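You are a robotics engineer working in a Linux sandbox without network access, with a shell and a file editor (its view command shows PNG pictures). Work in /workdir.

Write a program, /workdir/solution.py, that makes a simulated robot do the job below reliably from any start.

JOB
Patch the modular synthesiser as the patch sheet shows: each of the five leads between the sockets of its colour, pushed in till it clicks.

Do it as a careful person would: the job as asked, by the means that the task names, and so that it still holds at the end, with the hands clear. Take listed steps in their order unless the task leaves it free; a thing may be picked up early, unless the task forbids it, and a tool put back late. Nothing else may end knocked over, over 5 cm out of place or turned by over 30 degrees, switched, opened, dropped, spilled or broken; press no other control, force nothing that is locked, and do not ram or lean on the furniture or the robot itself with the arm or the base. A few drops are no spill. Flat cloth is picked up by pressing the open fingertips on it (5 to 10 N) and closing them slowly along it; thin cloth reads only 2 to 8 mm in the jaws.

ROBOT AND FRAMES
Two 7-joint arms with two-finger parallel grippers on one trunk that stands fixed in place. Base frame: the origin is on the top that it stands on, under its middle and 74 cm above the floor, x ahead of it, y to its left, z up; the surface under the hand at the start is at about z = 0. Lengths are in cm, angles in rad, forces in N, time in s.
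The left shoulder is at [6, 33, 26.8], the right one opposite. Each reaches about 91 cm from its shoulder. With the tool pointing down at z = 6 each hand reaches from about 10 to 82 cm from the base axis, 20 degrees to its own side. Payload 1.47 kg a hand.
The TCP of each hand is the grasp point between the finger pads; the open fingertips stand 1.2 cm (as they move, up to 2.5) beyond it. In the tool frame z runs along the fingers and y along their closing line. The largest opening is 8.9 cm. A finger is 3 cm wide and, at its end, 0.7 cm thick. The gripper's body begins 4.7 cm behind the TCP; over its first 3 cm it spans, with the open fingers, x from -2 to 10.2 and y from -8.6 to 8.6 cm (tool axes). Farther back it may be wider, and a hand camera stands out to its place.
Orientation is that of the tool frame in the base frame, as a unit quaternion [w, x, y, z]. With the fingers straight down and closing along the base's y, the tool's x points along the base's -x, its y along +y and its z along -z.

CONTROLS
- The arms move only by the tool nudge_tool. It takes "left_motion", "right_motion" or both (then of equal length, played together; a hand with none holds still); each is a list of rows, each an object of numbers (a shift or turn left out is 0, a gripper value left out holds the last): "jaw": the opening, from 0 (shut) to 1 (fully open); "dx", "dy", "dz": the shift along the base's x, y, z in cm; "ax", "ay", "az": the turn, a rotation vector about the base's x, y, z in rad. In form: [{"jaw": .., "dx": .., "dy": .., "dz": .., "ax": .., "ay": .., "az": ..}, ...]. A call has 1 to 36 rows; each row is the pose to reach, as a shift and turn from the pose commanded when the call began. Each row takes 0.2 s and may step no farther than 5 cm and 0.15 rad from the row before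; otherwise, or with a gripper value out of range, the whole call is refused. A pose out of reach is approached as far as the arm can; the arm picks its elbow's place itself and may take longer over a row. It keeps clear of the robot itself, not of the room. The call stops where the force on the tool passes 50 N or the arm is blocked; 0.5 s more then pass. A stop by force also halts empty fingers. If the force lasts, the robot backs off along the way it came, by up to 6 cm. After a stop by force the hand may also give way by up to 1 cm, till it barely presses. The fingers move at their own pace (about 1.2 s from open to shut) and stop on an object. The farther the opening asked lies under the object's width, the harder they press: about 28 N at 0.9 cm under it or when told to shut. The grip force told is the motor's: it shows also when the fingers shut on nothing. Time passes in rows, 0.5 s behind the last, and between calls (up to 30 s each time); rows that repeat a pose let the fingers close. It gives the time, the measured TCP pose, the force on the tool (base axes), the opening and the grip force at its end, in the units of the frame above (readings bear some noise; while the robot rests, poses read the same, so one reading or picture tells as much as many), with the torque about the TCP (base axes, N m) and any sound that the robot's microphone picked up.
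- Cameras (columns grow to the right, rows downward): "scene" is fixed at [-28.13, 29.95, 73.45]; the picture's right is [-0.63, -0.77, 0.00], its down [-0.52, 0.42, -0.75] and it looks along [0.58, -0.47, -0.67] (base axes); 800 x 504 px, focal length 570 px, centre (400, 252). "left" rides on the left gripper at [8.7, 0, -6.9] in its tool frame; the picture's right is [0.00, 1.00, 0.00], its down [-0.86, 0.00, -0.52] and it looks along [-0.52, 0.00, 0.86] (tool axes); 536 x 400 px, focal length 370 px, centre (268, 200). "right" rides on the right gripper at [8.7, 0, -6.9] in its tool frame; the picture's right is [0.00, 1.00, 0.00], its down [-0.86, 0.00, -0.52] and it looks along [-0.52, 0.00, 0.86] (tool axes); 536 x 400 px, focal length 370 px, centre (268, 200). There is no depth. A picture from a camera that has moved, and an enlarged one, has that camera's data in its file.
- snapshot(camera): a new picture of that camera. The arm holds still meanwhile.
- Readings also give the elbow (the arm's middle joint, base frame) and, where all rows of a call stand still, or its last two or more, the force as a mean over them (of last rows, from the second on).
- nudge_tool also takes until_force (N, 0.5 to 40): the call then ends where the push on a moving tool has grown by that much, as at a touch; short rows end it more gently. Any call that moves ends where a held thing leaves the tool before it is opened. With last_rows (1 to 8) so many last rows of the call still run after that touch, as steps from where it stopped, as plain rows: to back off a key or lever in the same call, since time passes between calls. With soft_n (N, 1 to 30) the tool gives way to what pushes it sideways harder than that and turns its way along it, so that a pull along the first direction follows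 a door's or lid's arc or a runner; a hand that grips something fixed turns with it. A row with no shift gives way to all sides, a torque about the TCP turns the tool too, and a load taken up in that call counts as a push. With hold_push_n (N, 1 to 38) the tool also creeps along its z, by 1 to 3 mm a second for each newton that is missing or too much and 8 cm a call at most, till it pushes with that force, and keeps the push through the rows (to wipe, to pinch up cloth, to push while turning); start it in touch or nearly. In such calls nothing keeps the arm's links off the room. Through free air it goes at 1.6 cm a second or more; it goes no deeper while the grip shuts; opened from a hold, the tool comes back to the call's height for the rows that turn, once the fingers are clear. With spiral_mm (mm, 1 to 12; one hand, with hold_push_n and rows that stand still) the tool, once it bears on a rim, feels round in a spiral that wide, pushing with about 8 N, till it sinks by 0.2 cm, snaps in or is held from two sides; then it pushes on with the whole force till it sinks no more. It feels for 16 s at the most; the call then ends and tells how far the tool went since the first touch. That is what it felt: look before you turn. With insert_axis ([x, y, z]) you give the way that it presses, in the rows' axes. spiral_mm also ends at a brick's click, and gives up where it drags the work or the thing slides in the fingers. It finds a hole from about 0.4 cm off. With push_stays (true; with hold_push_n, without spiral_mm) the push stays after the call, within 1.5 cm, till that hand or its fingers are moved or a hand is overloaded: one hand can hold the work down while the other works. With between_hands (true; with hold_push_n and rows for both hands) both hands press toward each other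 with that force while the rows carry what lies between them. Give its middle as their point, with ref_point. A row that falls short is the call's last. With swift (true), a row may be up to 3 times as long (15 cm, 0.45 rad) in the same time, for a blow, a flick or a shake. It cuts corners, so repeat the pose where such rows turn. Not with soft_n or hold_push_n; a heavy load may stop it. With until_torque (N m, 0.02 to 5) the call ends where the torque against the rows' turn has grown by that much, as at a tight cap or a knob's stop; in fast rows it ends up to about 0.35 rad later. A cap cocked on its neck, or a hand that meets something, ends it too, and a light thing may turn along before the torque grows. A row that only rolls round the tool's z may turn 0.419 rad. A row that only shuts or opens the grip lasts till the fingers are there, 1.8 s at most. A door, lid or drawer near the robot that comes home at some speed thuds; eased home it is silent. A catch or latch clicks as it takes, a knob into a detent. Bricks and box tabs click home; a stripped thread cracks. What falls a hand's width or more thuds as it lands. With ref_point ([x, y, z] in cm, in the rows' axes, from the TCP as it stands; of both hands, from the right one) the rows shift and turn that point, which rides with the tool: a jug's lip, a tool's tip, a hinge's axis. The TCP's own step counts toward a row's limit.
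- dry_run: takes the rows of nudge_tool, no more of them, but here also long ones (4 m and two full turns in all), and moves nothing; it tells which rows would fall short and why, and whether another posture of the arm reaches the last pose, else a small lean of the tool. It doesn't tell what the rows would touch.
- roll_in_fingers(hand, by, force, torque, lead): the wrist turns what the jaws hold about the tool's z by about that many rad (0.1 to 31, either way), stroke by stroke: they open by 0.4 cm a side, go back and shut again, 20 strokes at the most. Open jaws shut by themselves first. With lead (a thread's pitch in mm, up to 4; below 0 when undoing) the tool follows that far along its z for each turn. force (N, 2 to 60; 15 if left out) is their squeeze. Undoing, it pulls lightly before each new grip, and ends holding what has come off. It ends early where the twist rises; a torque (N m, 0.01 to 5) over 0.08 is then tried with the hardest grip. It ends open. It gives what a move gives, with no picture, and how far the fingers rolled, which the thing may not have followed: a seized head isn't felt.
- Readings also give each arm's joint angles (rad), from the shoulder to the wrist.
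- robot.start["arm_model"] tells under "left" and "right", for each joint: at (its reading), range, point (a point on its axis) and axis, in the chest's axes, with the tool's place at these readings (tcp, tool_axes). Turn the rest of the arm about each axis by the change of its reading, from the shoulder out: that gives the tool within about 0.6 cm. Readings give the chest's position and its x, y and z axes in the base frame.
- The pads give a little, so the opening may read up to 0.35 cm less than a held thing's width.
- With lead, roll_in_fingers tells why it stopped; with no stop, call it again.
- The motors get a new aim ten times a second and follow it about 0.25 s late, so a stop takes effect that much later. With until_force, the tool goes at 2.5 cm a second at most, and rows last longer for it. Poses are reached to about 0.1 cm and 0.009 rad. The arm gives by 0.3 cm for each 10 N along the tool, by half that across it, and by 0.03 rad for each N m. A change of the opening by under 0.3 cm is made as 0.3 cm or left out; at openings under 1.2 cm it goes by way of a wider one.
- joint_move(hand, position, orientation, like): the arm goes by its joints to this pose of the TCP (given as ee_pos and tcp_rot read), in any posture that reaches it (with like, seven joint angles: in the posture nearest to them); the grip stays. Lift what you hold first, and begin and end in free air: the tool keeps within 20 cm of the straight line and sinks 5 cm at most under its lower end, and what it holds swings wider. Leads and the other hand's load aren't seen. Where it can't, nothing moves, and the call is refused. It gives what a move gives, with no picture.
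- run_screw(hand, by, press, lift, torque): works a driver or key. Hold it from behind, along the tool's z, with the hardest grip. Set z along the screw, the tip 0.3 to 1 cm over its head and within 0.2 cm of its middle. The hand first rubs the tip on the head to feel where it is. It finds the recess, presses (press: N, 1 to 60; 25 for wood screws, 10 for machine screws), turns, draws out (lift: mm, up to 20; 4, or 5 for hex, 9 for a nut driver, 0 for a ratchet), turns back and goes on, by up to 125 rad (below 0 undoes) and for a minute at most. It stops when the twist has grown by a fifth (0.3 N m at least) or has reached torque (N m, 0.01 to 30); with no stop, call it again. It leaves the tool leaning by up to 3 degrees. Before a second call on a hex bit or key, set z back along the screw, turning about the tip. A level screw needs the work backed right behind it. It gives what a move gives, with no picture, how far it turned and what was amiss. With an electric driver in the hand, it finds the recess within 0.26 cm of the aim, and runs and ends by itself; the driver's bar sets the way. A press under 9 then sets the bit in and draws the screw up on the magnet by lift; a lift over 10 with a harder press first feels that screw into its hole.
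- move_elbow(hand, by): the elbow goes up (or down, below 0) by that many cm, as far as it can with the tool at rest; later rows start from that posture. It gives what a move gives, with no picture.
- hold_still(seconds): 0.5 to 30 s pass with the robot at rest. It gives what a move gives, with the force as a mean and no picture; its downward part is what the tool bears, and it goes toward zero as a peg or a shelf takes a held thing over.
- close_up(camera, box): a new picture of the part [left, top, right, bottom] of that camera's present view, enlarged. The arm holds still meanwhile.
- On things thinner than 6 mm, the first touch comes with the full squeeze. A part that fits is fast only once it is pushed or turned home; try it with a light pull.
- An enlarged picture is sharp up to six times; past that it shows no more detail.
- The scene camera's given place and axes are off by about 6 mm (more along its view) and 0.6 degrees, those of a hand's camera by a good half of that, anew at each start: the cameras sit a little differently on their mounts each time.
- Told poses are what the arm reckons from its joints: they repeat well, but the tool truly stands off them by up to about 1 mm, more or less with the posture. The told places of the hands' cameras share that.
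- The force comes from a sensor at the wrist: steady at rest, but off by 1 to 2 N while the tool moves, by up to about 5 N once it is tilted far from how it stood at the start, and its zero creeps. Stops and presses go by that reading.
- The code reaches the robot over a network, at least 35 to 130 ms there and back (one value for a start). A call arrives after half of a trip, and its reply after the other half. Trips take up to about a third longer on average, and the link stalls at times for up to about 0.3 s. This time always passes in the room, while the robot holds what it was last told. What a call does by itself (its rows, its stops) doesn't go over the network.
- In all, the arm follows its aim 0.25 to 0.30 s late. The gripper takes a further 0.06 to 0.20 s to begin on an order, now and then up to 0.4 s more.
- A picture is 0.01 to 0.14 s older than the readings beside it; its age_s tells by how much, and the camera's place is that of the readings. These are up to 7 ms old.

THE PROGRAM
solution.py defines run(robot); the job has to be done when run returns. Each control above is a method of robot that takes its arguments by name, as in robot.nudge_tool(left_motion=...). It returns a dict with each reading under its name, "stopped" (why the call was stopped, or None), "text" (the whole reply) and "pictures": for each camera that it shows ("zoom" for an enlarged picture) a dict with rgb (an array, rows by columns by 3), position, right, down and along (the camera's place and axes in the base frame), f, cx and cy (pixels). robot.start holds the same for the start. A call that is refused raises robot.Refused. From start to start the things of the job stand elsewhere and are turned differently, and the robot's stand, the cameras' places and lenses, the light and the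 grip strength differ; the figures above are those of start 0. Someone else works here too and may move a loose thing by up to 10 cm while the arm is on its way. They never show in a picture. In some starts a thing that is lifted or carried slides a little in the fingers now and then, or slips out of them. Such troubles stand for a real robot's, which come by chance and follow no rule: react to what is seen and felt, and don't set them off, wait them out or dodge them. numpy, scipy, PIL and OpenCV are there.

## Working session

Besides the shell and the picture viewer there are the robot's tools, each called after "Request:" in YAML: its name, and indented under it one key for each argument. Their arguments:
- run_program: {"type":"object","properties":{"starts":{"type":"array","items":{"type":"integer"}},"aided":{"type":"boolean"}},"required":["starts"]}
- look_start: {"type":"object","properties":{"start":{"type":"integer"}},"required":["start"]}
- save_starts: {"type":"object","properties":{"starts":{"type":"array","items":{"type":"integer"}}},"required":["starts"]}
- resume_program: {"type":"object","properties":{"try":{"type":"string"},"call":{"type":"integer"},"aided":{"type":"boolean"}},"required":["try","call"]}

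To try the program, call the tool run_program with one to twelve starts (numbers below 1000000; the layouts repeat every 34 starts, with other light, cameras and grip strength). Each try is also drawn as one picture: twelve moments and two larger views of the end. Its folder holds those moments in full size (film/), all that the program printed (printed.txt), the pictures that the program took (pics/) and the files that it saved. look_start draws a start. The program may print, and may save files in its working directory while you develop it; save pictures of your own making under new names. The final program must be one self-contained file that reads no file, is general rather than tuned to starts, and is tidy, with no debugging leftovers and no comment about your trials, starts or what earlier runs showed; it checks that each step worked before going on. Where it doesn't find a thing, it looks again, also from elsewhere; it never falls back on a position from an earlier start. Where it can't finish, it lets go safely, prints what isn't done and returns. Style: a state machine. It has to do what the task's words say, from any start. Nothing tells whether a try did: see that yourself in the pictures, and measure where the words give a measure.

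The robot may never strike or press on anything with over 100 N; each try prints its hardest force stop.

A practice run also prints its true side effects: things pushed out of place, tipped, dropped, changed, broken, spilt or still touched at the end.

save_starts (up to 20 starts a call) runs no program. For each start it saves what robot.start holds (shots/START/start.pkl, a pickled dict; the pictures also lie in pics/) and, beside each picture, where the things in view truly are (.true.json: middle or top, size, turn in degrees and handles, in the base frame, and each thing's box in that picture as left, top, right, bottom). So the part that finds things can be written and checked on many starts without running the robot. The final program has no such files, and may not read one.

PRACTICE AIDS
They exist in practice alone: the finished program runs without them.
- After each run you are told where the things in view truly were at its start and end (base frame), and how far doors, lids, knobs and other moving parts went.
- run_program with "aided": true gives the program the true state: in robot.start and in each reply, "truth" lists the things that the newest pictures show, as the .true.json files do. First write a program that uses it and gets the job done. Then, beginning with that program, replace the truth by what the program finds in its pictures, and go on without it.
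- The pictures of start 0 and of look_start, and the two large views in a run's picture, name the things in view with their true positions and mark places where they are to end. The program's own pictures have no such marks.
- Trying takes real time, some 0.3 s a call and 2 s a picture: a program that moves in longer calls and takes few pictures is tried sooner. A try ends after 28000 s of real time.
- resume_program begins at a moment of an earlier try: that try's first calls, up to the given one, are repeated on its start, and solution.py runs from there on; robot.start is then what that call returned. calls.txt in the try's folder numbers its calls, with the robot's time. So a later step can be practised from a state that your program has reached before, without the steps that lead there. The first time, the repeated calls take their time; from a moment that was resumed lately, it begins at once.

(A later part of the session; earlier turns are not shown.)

```bash
cd /workdir; cat src/h_plan.py; cat src/g_eyes.py
```

```text
# ----------------------------------------------------------------- planning

PIN_JAW, BARREL_JAW, CATCH_JAW, LOOK_JAW = 2.0, 2.6, 3.4, 5.0
LIFT_Z, HANG_Z = 42.0, 52.0
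# Where the free plug hangs: this far behind the holder's TCP and this far below it.
HANG_BACK, HANG_DOWN = 11.4, 30.3
CATCH_SLANT, TAKE_SLANT = 24.0, 15.0


def pin_grip(plug, skew, tilt):
    """The pose that pinches a lying plug's pin, with the camera beyond its tip."""
    level = heading(azimuth_of(plug.axis))
    room = 0.14 + BARREL_RADIUS * (np.sin(np.radians(abs(skew))) + np.tan(np.radians(-tilt)))
    point = plug.front + room * level
    height = max(0.5, plug.along(PIN_LENGTH / 2)[2])
    return pose_at(np.r_[point[:2], height], azimuth_of(level) + skew, tilt,
                   ref=(-FINGER_HALF, 0, FINGER_REACH - min(0.48, height - 0.14)))


def side_grip(plug, skew, tilt):
    """The pose that takes a lying plug across its barrel."""
    middle = plug.along(-BARREL_LENGTH / 2)
    corner = np.r_[middle[:2], max(0.15, middle[2] - 0.48)]
    return pose_at(corner, azimuth_of(plug.axis) + skew, tilt, ref=(FINGER_HALF * np.sign(tilt), 0, FINGER_REACH))


def barrel_grip(plug, azimuth, slant, twist=0.0):
    """The pose that takes a plug from behind, slanted so that its cord passes the hand."""
    closing = heading(azimuth - 90)
    closing = turn(np.radians(twist) * plug.axis) @ unit(closing - (closing @ plug.axis) * plug.axis)
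    outward = np.cross(closing, plug.axis)
    sin, cos = np.sin(np.radians(slant)), np.cos(np.radians(slant))
    axes = np.c_[sin * plug.axis + cos * outward, closing, cos * plug.axis - sin * outward]
    aside = 0.5 * (slant >= CATCH_SLANT)
    ends = plug.along(-(FINGER_HALF + aside) * sin - 0.2)
    return np.r_[ends - axes @ (-aside, 0, FINGER_REACH), angles_of(axes, azimuth)]


def between_pads(plug):
    """A plug in the tool's frame, once the fingers have centred it."""
    return Plug(plug.front * [1, 0, 1], plug.axis * [1, 0, 1])


def held_at(slant):
    plug = Plug(np.zeros(3), -UP)
    return plug.in_tool(barrel_grip(plug, 0, slant))


def slant_of(held):
    return np.degrees(np.arctan2(held.axis[0], held.axis[2]))


def upright(held, front, azimuth):
    """The pose that holds a plug upright with its barrel's front at a point."""
    return pose_at(front, azimuth, slant_of(held), ref=held.front)


def level(held, laid):
    """The pose that lays a held plug on the table as `laid`, as nearly as the hand can lean."""
    slant, azimuth = slant_of(held), azimuth_of(laid.axis)
    tilt = slant - np.copysign(90, slant)
    steep = max(0, abs(tilt) - 52)
    return pose_at(laid.front + steep / 40 * UP, azimuth + 180 * (slant < 0), tilt - np.copysign(steep, tilt),
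                   ref=held.front)


def lowest_corner(pose):
    """The height of the fingertips."""
    return to_base(pose, [(x, 0, FINGER_REACH) for x in (-FINGER_HALF, FINGER_HALF)])[:, 2].min()


def backed(pose, x=0.0, y=0.0, z=0.0):
    """A pose shifted along the tool's own axes."""
    return np.r_[to_base(pose, (x, y, z)), pose[3:]]


def hanging_from(pose):
    return Plug(pose[:3] - HANG_BACK * heading(pose[3]) - HANG_DOWN * UP, -UP)


def hanging_cord(pose):
    """Points of the lead that hangs from a hand."""
    return np.array([pose[:3] - back * heading(pose[3]) - down * UP for back, down in
                     [(5, 2.5), (8, 4), (10.5, 7)] + [(HANG_BACK + 0.7, down) for down in range(10, 33, 3)]])


def table_approach(grip, back):
    """The poses from which a lying plug is looked at, and the grip itself."""
    return [shifted(grip, 12 * UP - back * heading(grip[3])), shifted(grip, 5.5 * UP), grip]


def catch_approach(grip):
    """The poses from which a hanging plug is looked at, and the grip itself."""
    ahead = heading(grip[3])
    return [shifted(backed(grip, y=y), 3 * ahead + 8 * UP) for y in (-4.5, 4.5)] \
        + [shifted(grip, 3.5 * ahead + 1.5 * UP), grip]


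def take_approach(grip):
    """The way to a plug in the other hand: two of its poses are for looking."""
    return [backed(grip, y=y, z=z) for y, z in ((-3, -9), (-3, -4.5), (3, -4.5), (0, -3.5), (0, 0))]


def first(options):
    return next(iter(options), None)


class Planner:
    """Chooses poses that the arms reach and that keep clear of things."""

    def __init__(self, arms, room):
        self.arms, self.room = arms, room

    def socket(self, index, height=0.0):
        return self.room.synth.to_base(SOCKETS[index], PANEL_Z + height)

    # Plugs on the table.

    def seizing(self, hand, grip, jaw):
        """The posture in which a hand begins its way to a grip on the table, or None."""
        for back in (4, 0):
            above, *down = table_approach(grip, back)
            for start, _ in self.arms.stances(hand, above, self.arms.home, down, jaw):
                return start
        return None

    def pinch(self, holder, plug):
        """The cost of the best pinch of a lying plug's pin, its angles and its posture, or None."""
        for cost, angles in sorted((abs(skew) / 10 - tilt / 6, (skew, tilt))
                                   for skew in (0, 9, -9, 16, -16) for tilt in (0, -8)):
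            start = self.seizing(holder, pin_grip(plug, *angles), PIN_JAW)
            if start is not None:
                return cost, angles, start
        return None

    def clamp(self, hand, plug):
        """The same for a grip on its barrel."""
        for cost, angles in sorted((abs(wrap(2 * skew)) / 25 + abs(tilt) / 30 + (skew > 90) / 2, (skew, tilt))
                                   for skew in (0, 12, -12, 180, 192, 168) for tilt in (0, -25, -38, -52, 25, 37)):
            start = self.seizing(hand, side_grip(plug, *angles), BARREL_JAW)
            if start is not None:
                return cost, angles, start
        return None

    def places(self, near, holders, others, spin, trail):
        """Places near a plug, best first, where it could lie so that a holder can pinch its pin.

        It is turned by `spin` at most, and `trail` of its cord needs room behind it.
        """
        others = np.array([p.along(-d) for p in others for d in range(-1, 15, 2)] + [(0, 0, 99)])
        bases = np.array([(6, 33, 0), (6, -33, 0), (0, 0, 0)])
        options = []
        for x, aside, turned in itertools.product(range(16, 32, 3), range(-27, 28, 3), range(-spin, spin + 1, 25)):
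            laid = Plug((x, near.front[1] + aside, BARREL_RADIUS + 0.1), heading(azimuth_of(near.axis) + turned))
            line = laid.along(np.arange(3, -trail - 1, -3)[:, None])
            case = box_distance(self.room.synth.to_local(line), np.r_[-CASE_HALF, -9], np.r_[CASE_HALF, 9])
            if case.min() > 3.5 and self.room.sheet_distance(line).min() > 2 and np.abs(line[:, 1]).max() < 56 \
                    and ball_distance(line, np.zeros(len(line)), bases, 9) > 0:
                crowding = max(0, 4.5 - ball_distance(line[:3], np.zeros(3), others, 0))
                options.append((np.linalg.norm(laid.front - near.front) / 8 + abs(turned) / 40 + crowding, laid))
        for _, laid in sorted(options, key=lambda option: option[0])[:400]:
            if any(all(self.seizing(h, shifted(pin_grip(laid, skew, 0), (-1, aside, 0)), PIN_JAW) is not None
                       for skew, aside in ((8, 1), (-8, -1))) for h in holders):
                yield laid

    def clearing(self, hand, held, holders, others):
        """Steps that move a plug, just taken from the table, to such a place.  Gives None if there is none."""
        here = self.arms.pose[hand]
        for laid in self.places(held.in_base(here), holders, others, 50, 9):
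            down = level(held, laid)
            down[3] = here[3] + wrap(down[3] - here[3])
            for height in (3.0, 8.0):
                steps = [shifted(here, height * UP), shifted(down, height * UP), down]
                if self.arms.can_follow(hand, steps + [shifted(down, 12 * UP)]):
                    return steps
        return None

    def laying(self, hand, held, holders, others):
        """The posture from which a lead that hangs from a hand is laid out on the table, and the steps."""
        side = SIDE[hand if hand in holders else OTHER[hand]]
        near = Plug((22, self.room.synth.origin[1] + 26 * side, 0), (0, -side, 0))
        for laid in self.places(near, holders, others, 175, 21):
            down = level(held, laid)
            steps = [shifted(down, 20 * UP - 9 * laid.axis), shifted(down, 3 * UP), down]
            above = np.r_[steps[0][:2], LIFT_Z, down[3], 0, 0]
            for start, _ in self.arms.stances(hand, above, self.arms.home, steps + [shifted(down, 12 * UP)]):
                return start, steps
        raise Trouble("there is no place to lay the lead down")

    def lift(self, hand):
        """The pose to which a hand draws a lead up."""
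        here, shoulder = self.arms.pose[hand], self.arms.chain[hand].shoulder
        places = sorted(itertools.product((22, 18, 26, 30), here[1] + np.arange(-36, 37, 6)),
                        key=lambda p: abs(p[0] - 22) + abs(p[1] - here[1]))
        for place, share in itertools.product(places, (0, 1)):
            swing = wrap(azimuth_of(place - shoulder[:2]) - azimuth_of(here[:3] - shoulder))
            goal = np.r_[place, LIFT_Z, here[3] + share * swing, 0, 0]
            if self.arms.can_follow(hand, [goal]):
                return goal
        raise Trouble("there is no way to lift the lead")

    # Plugs in the hands.

    def azimuths(self, socket, held, mate, taken):
        """Azimuths for pushing a plug home, best first, with its cord leading toward `mate`."""
        ideal = azimuth_of(self.socket(socket) - mate)
        cords = np.array([self.socket(i, h) for i in taken for h in (1, 3, 5, 7, 9)]).reshape(-1, 3)
        options = []
        for off in (0, 20, -20, 40, -40, 55, -55, 70, -70):
            pose = upright(held, self.socket(socket), ideal + off)
            balls = to_base(pose, HAND_BALLS[:, :3] + np.outer(HAND_BALLS[:, 4], [0, BARREL_JAW, 0]))
            gaps = np.linalg.norm(balls[:, None] - cords, axis=-1) - HAND_BALLS[:, 3:4] - 0.6
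            crowding = np.maximum(0, 1.5 - gaps.min(0)).reshape(-1, 5).max(1).sum()
            options.append((abs(off) / 60 + crowding, ideal + off))
        return [azimuth for _, azimuth in sorted(options)]

    def descent(self, socket, held, azimuth, heights):
        """The poses down to a socket, and those that leave it again."""
        poses = [upright(held, self.socket(socket, height), azimuth) for height in heights]
        return poses + retreat(poses[-1])

    def carries(self, holder, socket, held, taken, q, margin=0.1):
        """Steps of both hands to the first socket, and the postures after them."""
        inserter, side = OTHER[holder], SIDE[holder]
        jaws = {holder: 0.4, inserter: BARREL_JAW}
        for azimuth in self.azimuths(socket, held, self.socket(socket) + (0, side, 0), taken):
            poses = self.descent(socket, held, azimuth, (18, 8, 0))
            if not self.arms.trace([{inserter: pose} for pose in poses], {inserter: q[inserter]}, jaws, margin):
                continue
            for tilt, toward in itertools.product((0, 25), 90 * side + np.array([0, 20, -20, 40, -40])):
                escort = np.r_[self.socket(socket, 28.5 - tilt / 6) + 11.5 * heading(toward), toward, tilt, 0]
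                steps = [{inserter: pose, holder: shifted(escort, lift * UP)}
                         for pose, lift in zip(poses, (14, 4, 0, 0, 0))]
                last = abs(wrap(toward - azimuth - 180)) <= 72 and self.arms.trace(steps, q, jaws, margin)
                if last:
                    yield steps, last
                    break

    def catches(self, holder, ends, taken, pinched, sideways=0):
        """The holder's pose and both postures for catching the free plug, with all that follows in reach.

        The inserter faces the holder, or comes that many degrees from the side.
        """
        arms, inserter, side = self.arms, OTHER[holder], SIDE[holder]
        best = np.clip(self.room.synth.origin[1] + 12 * side, -14, 22)
        escorts = (np.r_[self.socket(ends[0], 25) + 11.5 * heading(toward), toward, 25, 0]
                   for toward in side * np.array([90, 70, 50]))
        posture = first(q for escort in escorts for q, _ in arms.stances(holder, escort, {}))
        if posture is None or not first(self.takes(holder, ends, taken, pinched, {holder: posture})):
            return
        angles = [(toward - 180 + sideways, toward) for toward in (90, 65, 115, 45, 135)] if sideways \
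            else [(-90, 90), (-65, 90), (-90, 65), (-65, 65)]
        for aside, (azimuth, toward) in itertools.product((0, -6, 6, -12, 12, -20, 20), angles):
            hang = np.r_[(22, best + side * aside, HANG_Z) + HANG_BACK * heading(side * toward), side * toward, 0, 0]
            look, *then = catch_approach(barrel_grip(hanging_from(hang), side * azimuth, CATCH_SLANT))
            holding = first(arms.stances(holder, hang, arms.home))
            catching = holding and first(arms.stances(inserter, look, {holder: holding[0]}, then, CATCH_JAW))
            if catching:
                q = {holder: holding[0], inserter: catching[1]}
                carry = first(self.carries(holder, ends[0], held_at(CATCH_SLANT), taken, q, 0.25))
                if carry and first(self.takes(holder, ends, taken, pinched, carry[1])):
                    yield hang, side * azimuth, {holder: holding[0], inserter: catching[0]}

    def holders(self, ends_for, taken):
        """The hands that could hold a lead while the other one plugs it in."""
        pinched = Plug((-FINGER_HALF - 0.15, 0, FINGER_REACH - 0.5), (1, 0, 0))
        return [hand for hand in HANDS if first(self.catches(hand, ends_for(hand), taken, pinched))]

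    def takes(self, holder, ends, taken, pinched, q):
        """Ways to hand the second plug over: the holder's pose, the grip's angles, the inserter's posture."""
        arms, inserter, side = self.arms, OTHER[holder], SIDE[holder]
        for twist, (away, ahead), off in itertools.product((0, 35, -35), ((10, 0), (5, 0), (10, 6)),
                                                           (0, 20, -20, 40, -40)):
            azimuth = 90 * side + off
            place = self.socket(ends[0], 19) + away * heading(azimuth) + (ahead, 0, 0)
            offer = pose_at(place, azimuth, 30, ref=pinched.front)
            offering = arms.trace([{holder: offer}], q, {holder: 0.4}, 0.25)
            if not offering or not arms.trace([{holder: backed(offer, x=3, z=-3)}], offering):
                continue
            start, *then = take_approach(barrel_grip(pinched.in_base(offer), azimuth, TAKE_SLANT, twist))
            for begin, end in arms.stances(inserter, start, offering, then, CATCH_JAW):
                if self.second(inserter, ends, held_at(TAKE_SLANT), taken, {**arms.home, inserter: end}, 0.25):
                    yield offer, (azimuth, TAKE_SLANT, twist), begin

    def second(self, inserter, ends, held, taken, q, margin=0.1):
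        """The poses on the way to the second socket, or None."""
        for azimuth in self.azimuths(ends[1], held, self.socket(ends[0]), {*taken, ends[0]}):
            poses = self.descent(ends[1], held, azimuth, (13, 7, 0))
            if self.arms.trace([{inserter: pose} for pose in poses], q, {inserter: BARREL_JAW}, margin):
                return poses
        return None


def retreat(pose):
    """The poses by which open fingers leave a plug that stands upright."""
    ahead = heading(pose[3])
    return [shifted(pose, 2.5 * ahead + 4 * UP), shifted(pose, 2.5 * ahead + 18 * UP)]


# ------------------------------------------------------------------ looking

FINGERS_ROW = 235  # below this row of a hand's picture, the fingers hide things


class Eyes:
    """Takes pictures with the hands' cameras and finds the things of the job in them."""

    def __init__(self, arms, room):
        self.arms, self.room = arms, room
        self.mounts = {h: np.zeros(6) for h in HANDS}
        self.casts = dict.fromkeys(HANDS)
        self.lenses = {h: View(arms.robot.start["pictures"][h], h).in_tool(arms.pose[h]) for h in HANDS}

    def look(self, hand, at=None, width=None):
        """A picture from a hand; with `at`, enlarged to that width round that point."""
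        if at is None:
            picture = self.arms.call("snapshot", camera=hand)["pictures"][hand]
        else:
            lens, point = self.lenses[hand], to_tool(self.arms.pose[hand], at)
            size = np.array(lens.rgb.shape[1::-1])
            half = size / 2 * min(1, width * lens.scale(point) / size[0])
            middle = np.clip(lens.project(point), half, size - half)
            box = np.r_[middle - half, middle + half].round().astype(int).tolist()
            picture = self.arms.call("close_up", camera=hand, box=box)["pictures"]["zoom"]
        return View(picture, hand, self.mounts[hand], self.casts[hand])

    def views_from(self, hand, poses):
        """Pictures from those of the poses that the hand can get to."""
        if self.arms.width[hand] < OPENING - 0.5:
            self.arms.grip(hand, OPENING)
        for pose in poses:
            if self.arms.travel(hand, pose):
                yield self.look(hand)

    def find_synth(self, hand):
        poses = [camera_pose([24, y, PANEL_Z], 50, 0, tilt)
                 for y, tilt in ((-7, -22), (-22, -22), (8, -22), (-7, -30))]
        for view in self.views_from(hand, poses):
            if self.place_synth(view, 0.5):
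                return view
        raise Trouble("the synthesiser is not to be seen")

    def place_synth(self, view, least_score, taken=()):
        """Search a whole picture for the synthesiser.  Tells whether it was found."""
        frame, score = search_synth(view)
        if score < least_score:
            return False
        rings = {i: pixel for i, pixel in spot_rings(view, frame).items() if i not in taken}
        self.room.synth = fit_synth([(view, rings)], frame)[0] if len(rings) >= 3 else frame
        return True

    def follow_synth(self, view, taken):
        """Make sure that the synthesiser still stands where it did, and refine its place."""
        free = [i for i, socket in enumerate(self.room.synth.to_base(SOCKETS, PANEL_Z))
                if i not in taken and view.shows(socket, 20) and view.project(socket)[1] < FINGERS_ROW]
        if len(free) < 3:
            return True
        rings = {i: pixel for i, pixel in spot_rings(view, self.room.synth).items() if i in free}
        if len(rings) < max(2, 0.4 * len(free)):
            return False
        frame, _, agreeing = fit_synth([(view, rings)], self.room.synth)
        if agreeing < max(2, 0.4 * len(free)):
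            return False
        if agreeing >= 4:
            self.room.synth = frame
        return True

    def calibrate(self, hand):
        """Find how a camera sits on its mount, from the sockets seen from several sides."""
        side, views = SIDE[hand], []
        for azimuth, tilt, distance in ((-90, -5, 20), (-45, -31, 36), (0, -25, 24), (90, 0, 24), (180, 0, 30)):
            poses = [camera_pose(self.room.synth.to_base((-1, aside * side), PANEL_Z), distance + back,
                                 azimuth * side, tilt + lean * heading(azimuth)[1])
                     for aside, lean, back in ((0, 0, 0), (6, 0, 3), (10, 15, 6), (10, 25, 10))]
            views += itertools.islice(self.views_from(hand, poses), 1)
        sightings = [(view, spot_rings(view, self.room.synth, 1.8)) for view in views]
        frame, mounts, agreeing = fit_synth(sightings, self.room.synth, {hand: self.mounts[hand]})
        if len(views) < 2 or agreeing < max(12, 0.8 * sum(len(rings) for _, rings in sightings)):
            raise Trouble(f"the {hand} camera could not be calibrated")
        self.room.synth, self.mounts[hand], self.casts[hand] = frame, mounts[hand], colour_cast(views)

    def read_patch(self, hand):
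        """The two sockets of each colour, as the patch sheet shows them."""
        y = self.room.synth.origin[1]
        poses = [camera_pose([42, y + aside, 16], distance, 180, tilt)
                 for aside, distance, tilt in ((0, 34, 28), (-9, 36, 24), (9, 36, 24), (0, 40, 15))]
        for view in self.views_from(hand, poses):
            reading = read_sheet(view)
            if reading:
                self.room.sheet, patch = reading
                return patch
        raise Trouble("the patch sheet could not be read")

    def table_views(self, hand):
        """Pictures of the table on one hand's side of the synthesiser."""
        side, y = SIDE[hand], self.room.synth.origin[1]
        return self.views_from(hand, [camera_pose([x, y + side * aside, 0], 42, azimuth * side, -25)
                                      for x, aside, azimuth in ((22, 25, 90), (22, 44, 90), (22, 33, 0),
                                                                (16, 20, 0), (30, 28, 45))])

    def panel_views(self, hand):
        """Pictures of the whole panel from above."""
        middle = self.room.synth.to_base((-1, 0), PANEL_Z)
        return self.views_from(hand, [camera_pose(middle, 42, azimuth * SIDE[hand], tilt)
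                                      for azimuth, tilt in ((0, -22), (-60, -10), (60, -10))])

    def free_sockets(self, view, seated):
        """Those of the sockets that should hold a plug which a picture shows empty."""
        rings = spot_rings(view, self.room.synth, 0.4)
        empty = set()
        for index in set(rings) & set(seated):
            barrel = self.room.synth.to_base(SOCKETS[index], PANEL_Z) + np.linspace(0.5, 2, 6)[:, None] * UP
            if view.sample(barrel, ink_of(view, seated[index], view.scale(barrel[0]))).mean() < 0.3:
                empty.add(index)
        return empty

    def lying_plugs(self, view, colour):
        least = 0.8 if colour == "white" else 0.66
        return [plug for plug in search_lying(view, colour)
                if plug.score > least and not self.room.hides(view.place, plug.along(-BARREL_LENGTH / 2))]

    def refine_lying(self, hand, colour, plug, earlier=()):
        """A closer fit of a lying plug (None if it is not there), and what it rests on."""
        like = Likeness(self.look(hand, plug.along(-0.5), 12), colour, plug.front)
        fitted = lying_family(plug, 0.4).fit([like], 600, np.outer((0.5, 1.0, 1.5), (1, 0, 0, 0, 0)))
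        if fitted.score < 0.55:
            return None, like
        if earlier and np.linalg.norm(fitted.front - plug.front) < 0.4:
            family = lying_family(fitted, 0.2)
            fitted = family.plug(family.polish([like, *earlier], np.zeros(5))[0], fitted.score)
        return fitted, like

    def plug_in_air(self, hand, colour, guess, poses, doubt, earlier=()):
        """Fit a plug to pictures from some poses.  Gives it (None if it is not seen) and their likenesses."""
        likenesses = list(earlier)
        for pose in poses:
            self.arms.move({hand: pose}, rest=1)
            view = self.look(hand, guess.along(-1.2), 11 + 3 * doubt[0])
            likenesses.append(Likeness(view, colour, guess.front, 0.6 if colour == "white" else 1.0))
        plug = fit_airborne(likenesses, guess, doubt)
        return plug if plug.score > (0.45 if colour == "white" else 0.6) else None, likenesses

    def held_plug(self, hand, colour, held, tip_level):
        """Where a plug sits in the fingers, and the picture.

        One camera tells its distance poorly; the height of its tip settles that.
        """
        pose = self.arms.pose[hand]
        view = self.look(hand, to_base(pose, held.along(-0.3)), 9.0)
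        return fit_held(Likeness(view.in_tool(pose), colour, held.front), held, pose, tip_level), view

    def standing_plug(self, hand, colour, mouth):
        """The plug that stands in a socket, between a hand's open fingers."""
        view = self.look(hand, mouth + 1.2 * UP, 9.0)
        return fit_standing(Likeness(view, colour, mouth), mouth)

    def socket_place(self, view, index):
        """Where a socket is by a close picture, or else by the synthesiser's frame."""
        rings = spot_rings(view, self.room.synth, 0.6)
        if index in rings:
            return view.on_level(rings[index], PANEL_Z)
        return self.room.synth.to_base(SOCKETS[index], PANEL_Z)
```

```bash
cd /workdir; cat src/f_plug.py; cat dev.py
```

```text
# ------------------------------------------------------------ finding plugs

# Hue and strength of each lead's colour, in the plane of log colours across grey.
CHROMA = np.array([[1, -1, 0], [1, 1, -2]]).T / np.sqrt([2, 6])
TINTS = {"red": (33, 0.7), "yellow": (82, 0.8), "green": (168, 0.42), "blue": (-116, 0.6)}


class Plug:
    """The middle of a plug barrel's front face, and the way its pin points."""

    def __init__(self, front, axis, score=0.0):
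        self.front, self.axis, self.score = np.asarray(front, float), unit(axis), score
        self.neighbours = set()

    def along(self, distance):
        return self.front + distance * self.axis

    def in_tool(self, pose):
        return Plug(to_tool(pose, self.front), self.axis @ axes_of(pose), self.score)

    def in_base(self, pose):
        return Plug(to_base(pose, self.front), axes_of(pose) @ self.axis, self.score)


def colour_cast(views):
    """The gains of a camera's channels, from pictures of mostly grey things."""
    pixels = np.concatenate([v.rgb[::4, ::4].reshape(-1, 3) for v in views])
    pixels = pixels[pixels.min(1) > 40]
    return np.median(pixels / pixels.mean(1, keepdims=True), 0).astype(np.float32)


def ink_of(view, colour, scale):
    """How well each pixel matches a lead's colour, from 0 to 1."""
    logs = np.log(cv2.GaussianBlur(view.rgb / view.cast, (0, 0), max(0.5, 0.015 * scale)) + 12)
    a, b = np.moveaxis(logs @ CHROMA, -1, 0)
    strength = np.hypot(a, b)
    if colour == "white":
        light = logs.mean(-1)
        small = cv2.resize(light, None, fx=2.5 / scale, fy=2.5 / scale, interpolation=cv2.INTER_AREA)
        ground = cv2.resize(ndimage.median_filter(small, 13, mode="reflect"), light.shape[::-1])
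        ink = np.clip((light - ground) / 0.4, 0, 1) * np.clip((0.26 - strength) / 0.12, 0, 1)
    else:
        hue, full = TINTS[colour]
        off = np.abs(wrap(np.degrees(np.arctan2(b, a)) - hue))
        ink = np.minimum(strength / full, 1) * np.clip((30 - off) / 14, 0, 1)
    return ink.astype(np.float32)


def outline():
    """Points of a plug's outline: part, place along the axis, radius, angle round the axis, rounding."""
    rear, end = -BARREL_LENGTH, -BARREL_LENGTH - GUARD_LENGTH
    arc = np.radians([30, 43, 56, 68, 112, 124, 137, 150])
    parts = []
    for angle in (0.0, np.pi):
        parts.append([(-t, BARREL_RADIUS, angle, 0) for t in np.linspace(0.1, 1.95, 9)])
        parts.append([(rear - t, 0.385 - 0.14 * t, angle, 0) for t in (0.45, 0.6, 0.75, 0.9)])
        parts.append([(t, PIN_RADIUS, angle, 0) for t in (0.5, 0.65, 0.8, 0.95)])
    parts.append([(0, BARREL_RADIUS, a, 0) for a in arc])  # the far rim of the front face
    parts.append([(0, BARREL_RADIUS, -a, 0) for a in arc])  # its near rim
    parts.append([(rear + 0.15, BARREL_RADIUS - 0.15, -a, 0.15) for a in np.radians([15, 25, 35, 145, 155, 165])])
    parts.append([(PIN_LENGTH - 0.09, 0, a, 0.09) for a in np.radians([75, 90, 105])])
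    parts.append([(rear, 0.385, a, 0) for a in arc[1:-1]])  # the foot of the guard
    parts.append([(end, 0.245, a, 0) for a in arc[2:-2]])  # its end
    return np.array([(k, *point) for k, part in enumerate(parts) for point in part]).T


OUTLINE = outline()
PARTS = np.array([(OUTLINE[0] == k) / (OUTLINE[0] == k).sum() for k in range(12)]).T
SIDES, FAR_RIM, NEAR_RIM, GUARD_RIMS = [0, 3], 6, 7, [10, 11]
INK_WEIGHTS = np.array([1.0, 0.6, 0.0, 1.0, 0.6, 0.0, 1.2, 0.0, 0.8, 0.0, 0.0, 0.0]) / 5.2
EDGE_WEIGHTS = np.array([1.0, 0.5, 0.8, 1.0, 0.5, 0.8, 1.0, 0.0, 0.5, 0.6, 0.0, 0.0]) / 6.7
HELD_WEIGHTS = np.array([0.3, 0.3, 0.3, 0.3, 0.3, 0.3, 1.5, 0.0, 0.6, 1.0, 0.5, 0.7]) / 6.1
STANDING_WEIGHTS = np.array([0.3, 0.3, 0.0, 0.3, 0.3, 0.0, 1.0, 0.0, 1.0, 0.0, 0.7, 0.7]) / 4.6


def outline_pixels(view, fronts, axes):
    """The outline's pixels and outward directions for many plugs at once."""
    _, along, radius, angle, rounding = OUTLINE
    sight = fronts - BARREL_LENGTH / 2 * axes - view.place
    sight /= np.linalg.norm(sight, axis=1, keepdims=True)
    side = np.cross(axes, sight)
    side /= np.linalg.norm(side, axis=1, keepdims=True)
    ahead = np.cross(sight, side)
    bulge = np.cross(axes, side)
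    flat = (bulge * ahead).sum(1, keepdims=True)
    bulge *= np.sign(flat)
    cos, sin = np.cos(angle)[:, None], np.sin(angle)[:, None]
    normals = (np.abs(flat) + 1e-3)[:, None] * cos * side[:, None] + sin * ahead[:, None]
    normals /= np.linalg.norm(normals, axis=-1, keepdims=True)
    points = (fronts[:, None] + along[:, None] * axes[:, None] + rounding[:, None] * normals
              + radius[:, None] * (cos * side[:, None] + sin * bulge[:, None]))
    pixels = view.project(points)
    outward = view.project(points + 1e-3 * normals) - pixels
    return pixels, outward / np.linalg.norm(outward, axis=-1, keepdims=True)


class Likeness:
    """Tells how well plugs of one colour fit a picture."""

    BLURS = (0.16, 0.07, 0.03)

    def __init__(self, view, colour, near, ink=1.0):
        self.view, self.colour, self.ink = view, colour, ink
        self.scale = view.scale(near)
        layers = np.dstack([ink_of(view, colour, self.scale), np.log(view.rgb + 12)])
        self.sigmas = [max(0.5, blur * self.scale) for blur in self.BLURS]
        self.layers = [cv2.GaussianBlur(layers, (0, 0), s) for s in self.sigmas]

    def steps(self, fronts, axes, level):
        """The steps in ink and in brightness across each part of many plugs' outlines."""
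        pixels, outward = outline_pixels(self.view, fronts, axes)
        reach = outward * (self.sigmas[level] + 0.7)
        steps = sample(self.layers[level], pixels - reach) - sample(self.layers[level], pixels + reach)
        steps = np.moveaxis(steps, -1, 0) @ PARTS
        return steps[0], np.abs(steps[1:]).max(0)

    def __call__(self, fronts, axes, level):
        """The scores of many plugs, at one degree of blur."""
        inks, edges = self.steps(fronts, axes, level)
        if self.colour == "white":  # in the shade, a white face is as grey as the table
            face_shows = ((self.view.place - fronts) * axes).sum(1) > 0
            inks[:, FAR_RIM] = np.maximum(inks[:, FAR_RIM], -inks[:, NEAR_RIM] * face_shows)
            edges[:, FAR_RIM] = np.maximum(edges[:, FAR_RIM], edges[:, NEAR_RIM] * face_shows)
        ink = 0.7 * inks @ INK_WEIGHTS + 0.3 * inks[:, SIDES + [FAR_RIM]].min(1)
        return self.ink * ink + (1 - self.ink / 2) * (edges / (edges + 0.05 + 0.1 * self.ink)) @ EDGE_WEIGHTS

    def edges(self, plug, reach):
        """The picture's edges near a plug's outline: their pixels, directions and weights."""
        pixels, outward = (a[0] for a in outline_pixels(self.view, plug.front[None], plug.axis[None]))
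        offsets = np.arange(-1.5 * reach * self.scale - 3, 1.5 * reach * self.scale + 3, 0.25)
        across = pixels[:, None] + offsets[:, None] * outward[:, None]
        along = 0.03 * self.scale * outward[:, None, ::-1] * (1, -1)
        colours = np.mean([sample(self.view.rgb, across + k * along) for k in (-1, 0, 1)], 0)
        slopes = np.linalg.norm(ndimage.gaussian_filter1d(colours, 3.5, 1, order=1), axis=-1)
        slopes *= 4 / (colours.mean((1, 2))[:, None] + 25)
        peaks = (slopes == ndimage.maximum_filter1d(slopes, 7, 1)) * np.minimum(slopes, 0.1 + 0.2 * slopes)
        best = (peaks * np.exp(-(offsets / (reach * self.scale)) ** 2))[:, 3:-3].argmax(1) + 3
        strength = slopes[np.arange(len(best)), best]
        facing = unit(self.view.place - plug.front) @ plug.axis
        shows = np.select([OUTLINE[0] == NEAR_RIM, np.isin(OUTLINE[0], GUARD_RIMS)],
                          [facing > 0.1, facing < -0.15], True) & self.view.covers(pixels, 4)
        return pixels + offsets[best, None] * outward, outward, shows * strength / (strength + 0.03)


class Family:
    """The plugs near a guess.  `spread` holds the doubt in its place as three vectors, `leans` that in its axis as two."""

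    def __init__(self, guess, spread, leans):
        self.guess, self.spread, self.leans = guess, np.asarray(spread), np.asarray(leans)

    def plugs(self, values):
        axes = self.guess.axis + values[:, 3:] @ self.leans
        axes /= np.linalg.norm(axes, axis=1, keepdims=True)
        return self.guess.along(-BARREL_LENGTH / 2) + values[:, :3] @ self.spread + BARREL_LENGTH / 2 * axes, axes

    def plug(self, values, score=0.0):
        return Plug(*(a[0] for a in self.plugs(values[None])), score)

    def scores(self, likenesses, values, level):
        fronts, axes = self.plugs(values)
        return np.mean([like(fronts, axes, level) for like in likenesses], 0) - 0.004 * (values ** 2).sum(1)

    def search(self, likenesses, draws):
        """The member that fits the pictures best, roughly."""
        random = np.random.default_rng(0)
        values = random.normal(size=(draws, 5))
        best = values[self.scores(likenesses, values, 0).argmax()]
        size = np.r_[np.minimum(1, 0.3 / np.linalg.norm(self.spread, axis=1)),
                     np.minimum(1, 0.15 / np.linalg.norm(self.leans, axis=1))]
        shape = np.diag(size)
        for level in (0, 0, 0, 1, 1, 1, 1, 2, 2, 2, 2):
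            values = best + random.normal(size=(200, 5)) @ shape
            top = values[np.argsort(-self.scores(likenesses, values, level))[:25]]
            shape = np.linalg.cholesky((top - best).T @ (top - best) / 25 + np.diag(0.04 * size) ** 2).T
            best = top.mean(0)
        return best

    def polish(self, likenesses, values):
        """Draw a member onto the pictures' edges.  Gives it, and how much of its outline lies on them."""
        def misses(values):
            fronts, axes = self.plugs(values[None])
            return np.concatenate([((outline_pixels(like.view, fronts, axes)[0][0] - pixels) * outward).sum(1) / like.scale
                                   for like, (pixels, outward, _) in zip(likenesses, edges)])

        for reach in (0.1, 0.07, 0.05, 0.04, 0.04):
            edges = [like.edges(self.plug(values), reach) for like in likenesses]
            strengths = np.concatenate([weights for _, _, weights in edges])
            slopes = np.array([misses(values + 0.01 * step) - misses(values) for step in np.eye(5)]).T / 0.01
            miss, change = misses(values), np.zeros(5)
            for _ in range(5):
                weights = strengths / (1 + ((miss + slopes @ change) / (0.35 * reach)) ** 2) ** 2 / 0.03 ** 2
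                change = -np.linalg.solve(slopes.T * weights @ slopes + np.eye(5), slopes.T * weights @ miss + values)
            values = values + change
        support = (strengths / (1 + (misses(values) / 0.015) ** 2)).sum() - 0.15 * values @ values
        return values, support / len(strengths)

    def fit(self, likenesses, draws, starts=()):
        """The member that fits the pictures best.  The polishing also sets out from those in `starts`."""
        rough = self.search(likenesses, draws)
        values, support = max((self.polish(likenesses, rough + change) for change in (0, *starts)),
                              key=lambda fit: fit[1])
        return self.plug(values, self.scores(likenesses, values[None], 2)[0] / 2 + support)


def lying_family(guess, doubt):
    """The plugs that lie about level near a guess."""
    across = np.cross(UP, guess.axis)
    return Family(guess, [doubt * guess.axis, doubt * across, 0.07 * UP], [0.25 * across, 0.04 * UP])


def fit_airborne(likenesses, guess, doubt):
    across = unit(np.cross(guess.axis, (1, 0, 0)))
    family = Family(guess, np.diag(doubt), 0.1 * np.array([across, np.cross(guess.axis, across)]))
    return family.fit(likenesses, int(400 + 1500 * np.prod(doubt)), np.r_[np.eye(5)[3:], -np.eye(5)[3:]])


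def fit_held(like, held, pose, tip_level):
    """Fit a plug between the pads of a hand, in that hand's frame.  It may have slid and turned there."""
    closing, up = np.array([0.0, 1.0, 0.0]), UP @ axes_of(pose)
    tip = held.along(PIN_LENGTH)
    sight = tip - like.view.place
    tip += sight * (tip_level - to_base(pose, tip)[2]) / (sight @ up)

    def best(options):
        slide, aside, pivot = np.array(list(options)).T[..., None]
        axes = Rotation.from_rotvec(np.radians(pivot) * closing).apply(held.axis)
        fronts = tip + slide * np.cross(closing, up) + aside * closing - PIN_LENGTH * axes
        edges = like.steps(fronts, axes, 2)[1]
        scores = edges / (edges + 0.12) @ HELD_WEIGHTS
        i = (scores - 0.04 * np.log1p((pivot[:, 0] / 4) ** 2)).argmax()
        return Plug(fronts[i], axes[i], scores[i]), slide[i, 0], aside[i, 0], pivot[i, 0]

    slides, asides, pivots = np.arange(-1, 1.01, 0.02), np.arange(-0.2, 0.21, 0.01), np.arange(-30, 31, 1.5)
    aside = best(itertools.product(slides[::2], asides[::3], [0]))[2]
    _, slide, _, pivot = best(itertools.product(slides, [aside], pivots))
    return best(itertools.product([slide], asides, [pivot]))[0]


def fit_standing(like, mouth):
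    """Fit a plug that stands in a socket, more or less deep."""
    ahead = heading(azimuth_of(like.view.place - mouth))
    heights, leans, asides = np.array(list(itertools.product(
        np.arange(-0.2, 1.2, 0.025), np.arange(-6, 7, 1.5), np.arange(-0.12, 0.13, 0.04)))).T[..., None]
    axes = -UP + np.radians(leans) * ahead
    fronts = mouth - heights * axes + asides * np.cross(UP, ahead)
    inks, edges = like.steps(fronts, axes, 2)
    scores = edges / (edges + 0.12) @ STANDING_WEIGHTS + (like.colour != "white") * 0.5 * inks @ INK_WEIGHTS
    best = (scores - 0.002 * leans[:, 0] ** 2).argmax()
    return Plug(mouth + heights[best] * UP, -UP, scores[best])


def fit_lying(like, guess):
    family = lying_family(guess, 0.2)
    values = family.search([like], 100)
    return family.plug(values, family.scores([like], values[None], 2)[0])


def search_lying(view, colour, level=0.0):
    """The plugs of one colour that a picture shows lying on a level surface, best first."""
    z = level + BARREL_RADIUS
    near = view.on_level(view.centre, z)
    like = Likeness(view, colour, near)
    density = 5
    grid = level_grid((-6, 50), (near[1] - 36, near[1] + 36), z, density)
    ink = view.sample(grid, like.layers[2][..., 0]) * view.shows(grid, 4)
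    r, _ = polar_grid(2.2, density)
    blobs = mean_under(ink, r < 0.55) - mean_under(ink, r > 1.5)
    peaks = np.argwhere((blobs == ndimage.maximum_filter(blobs, 11)) & (blobs > 0.25))
    axes = np.array([heading(a) for a in range(0, 360, 12) for _ in range(5)])
    slides = np.tile(np.linspace(-0.6, 0.6, 5), 30)[:, None] + BARREL_LENGTH / 2
    found = []
    for i, j in sorted(peaks, key=lambda p: -blobs[tuple(p)])[:10]:
        fronts = grid[i, j] + slides * axes
        scores = like(fronts, axes, 1)
        if scores.max() > 0.25:
            first = Plug(fronts[scores.argmax()], axes[scores.argmax()])
            plug = fit_lying(like, first)
            found.append(facing(like, plug))
    return sorted(found, key=lambda plug: -plug.score)


def facing(like, plug):
    """The plug or its reverse, whichever has the cord behind it."""
    reverse = Plug(plug.along(-BARREL_LENGTH), -plug.axis)
    across = unit(np.cross(UP, plug.axis))

    def cord(option):
        lengths = np.linspace(0.3, 3.2, 12)[:, None, None]
        fan = option.along(-BARREL_LENGTH - lengths) + lengths * np.linspace(-0.3, 0.3, 9)[:, None] * across
        return like.view.sample(fan, like.layers[2][..., 0]).mean(0).max()

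    return plug if cord(plug) >= cord(reverse) else fit_lying(like, reverse)


def tangles(view, plugs):
    """Which leads lie over which, as (upper, lower) pairs.  Also notes the leads beside each pin."""
    near = view.on_level(view.centre, 0.0)
    density = 8
    grid = level_grid((0, 48), (near[1] - 30, near[1] + 30), 0.35, density)
    inks = {colour: ink_of(view, colour, view.scale(near)) for colour in plugs}
    masks = {}
    for colour, found in plugs.items():
        marks, _ = ndimage.label((view.sample(grid, inks[colour]) > 0.4) & view.shows(grid), np.ones((3, 3)))
        close = np.zeros(marks.shape, bool)
        for plug in found:
            close |= np.linalg.norm(grid - plug.along(-8), axis=-1) < 9
        sizes = np.bincount(marks.ravel())
        masks[colour] = (close & (marks > 0) & (sizes[marks] > 12)).astype(np.uint8)
        for plug in found:
            across = np.cross(UP, plug.axis)
            spots = np.array([plug.along(t) + s * across for t in np.arange(0.3, 3.4, 0.15)
                              for s in np.arange(-1.7, 1.8, 0.15) if abs(s) > 0.4 or t > 1.9])
            plug.neighbours = {other for other in plugs if (view.sample(spots, inks[other]) > 0.5).sum() > 8
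                               and (other != "white" or any(np.linalg.norm(white.front - plug.front) < 20
                                                            for white in plugs[other]))}
    disc = (polar_grid(1.0, density)[0] <= 1.0).astype(np.uint8)
    gaps = {c: cv2.morphologyEx(mask, cv2.MORPH_CLOSE, disc) > mask for c, mask in masks.items()}
    cover = {(a, b): int((gaps[b] & (masks[a] > 0)).sum()) for a, b in itertools.permutations(masks, 2)}
    return {(a, b) for (a, b), area in cover.items() if area > max(2, 1.5 * cover[b, a])}

# ---- development wrapper
import pickle,time,traceback,os,re
np.set_printoptions(precision=2,suppress=True,linewidth=170)
import sys,types
_m=sys.modules['solmod']=types.ModuleType('solmod')
for _k,_v in list(globals().items()):
    if isinstance(_v,type) and _v.__module__==Job.__module__ and _k!='Job' or _k=='Job': setattr(_m,_k,_v)
for _k,_v in list(vars(_m).items()):
    if isinstance(_v,type): _v.__module__='solmod'
RESUME=None
SCENES=True
STOP_AFTER=None
LIMIT=2400
MAXTROUBLE=5
_D=dict(n=0,t=0,truth=[],job=None,pic=0)
_print=print
def say(*a): _print(*a,file=_D['log'],flush=True)
def print(*a): say('!!',*a)
_call=Arms.call
def call(s,control,**k):
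    _D['n']+=1
    if time.time()-_D['t0']>LIMIT or _D['n']>900: raise SystemError('watchdog')
    try: r=_call(s,control,**k)
    except Trouble as e: say('   #%d'%_D['n'],e,{a:np.round(b,2).tolist() for a,b in k.items() if a=='like'},{h:s.q[h].round(2).tolist() for h in HANDS}); raise
    _D['t']=r.get('time',_D['t'])
    if r.get('pictures') and 'truth' in r: _D['truth']=r['truth']
    heard=re.findall(r'heard: .*',r['text'])
    if r.get('stopped') or heard or 'hold_push_n' in k:
        h=[h for h in HANDS if h+'_motion' in k]
        say('   #%d'%_D['n'],(r.get('stopped') or '')[:75],heard,[(x,s.pose[x][:3].round(2).tolist(),s.force[x].tolist(),s.width[x]) for x in h],'d%.2f'%_D['job'].depth() if _D['job'].held and _D['job'].state.name[0]=='I' else '')
    _D['last']=r
    return r
Arms.call=call
_look=Eyes.look
def look(s,hand,*a,**k):
    v=_look(s,hand,*a,**k); j=_D['job']; r=_D['last']
    pickle.dump(dict(pictures=r['pictures'],hand=hand,pose=dict(s.arms.pose),width=dict(s.arms.width),mount=s.mounts[hand],cast=s.casts[hand],truth=r.get('truth'),colour=j.colour,state=j.state.name,synth=s.room.synth and (*s.room.synth.origin[:2],s.room.synth.yaw)),open('v%03d_%s_%s.pkl'%(_D['n'],j.state.name.lower(),j.colour),'wb'))
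    return v
Eyes.look=look
def versus(what,colour,p,pose=None):
    if p is None: return say('  ',what,'none')
    T=[t for t in _D['truth'] if t['name']==colour+' mini plug']; q=p if pose is None else p.in_base(pose); txt=''
    if T:
        t=min(T,key=lambda t:np.linalg.norm(t['centre']-q.along(-.9))); e=q.along(-.9)-t['centre']
        txt='err %s tilt %.0f/%d'%(e if pose is None else e@axes_of(pose),np.degrees(np.arccos(-q.axis[2])),t['tilt'])
    say('   #%d %s %.2f'%(_D['n'],what,p.score),p.front,p.axis,txt)
def spy(name,tool=False):
    f=getattr(Eyes,name)
    def g(s,hand,colour,*a,**k):
        r=f(s,hand,colour,*a,**k); versus(name,colour,r[0],s.arms.pose[hand] if tool else None); return r
    setattr(Eyes,name,g)
spy('refine_lying'); _sp=Eyes.standing_plug
def sp(s,hand,colour,mouth):
    r=_sp(s,hand,colour,mouth); versus('standing',colour,r); return r
Eyes.standing_plug=sp
spy('plug_in_air'); spy('held_plug',True)
def run(robot):
    _D['log']=open('log.txt','w'); t0=_D['t0']=time.time()
    try:
        if RESUME:
            j,_D['n']=pickle.load(open(RESUME,'rb')); j.arms.robot=robot; j.arms._read(robot.start)
        else: j=Job(robot)
        _D['job']=j; steps=0; tr0=j.troubles
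        while j.state is not State.DONE and steps!=STOP_AFTER and j.troubles-tr0<=MAXTROUBLE:
            j.arms.robot=None; pickle.dump((j,_D['n']),open('job%03d.pk'%_D['n'],'wb')); j.arms.robot=robot
            was=j.state; say('%s #%d t=%.0f real=%.0f'%(was.name,_D['n'],_D['t'],time.time()-t0),j.colour,j.holder,j.target[1] if was in(State.PICK,State.CLEAR) else '')
            j.step(); steps+=1
            if was in(State.SURVEY,State.SEARCH) and j.room.synth: say('  ',j.room.synth.origin,j.room.synth.yaw,j.piles,{c:[(p.front[:2].round().tolist(),*p.neighbours) for p in l] for c,l in j.lying.items()})
            if SCENES and was not in(State.CHOOSE,State.SURVEY): j.arms.call('snapshot',camera='scene')
        say('END',len(j.seated),j.seated,_D['t'],time.time()-t0); _print('END',len(j.seated),'troubles',j.troubles)
    except Exception: say(traceback.format_exc()[-900:]); _print('EXC')
```

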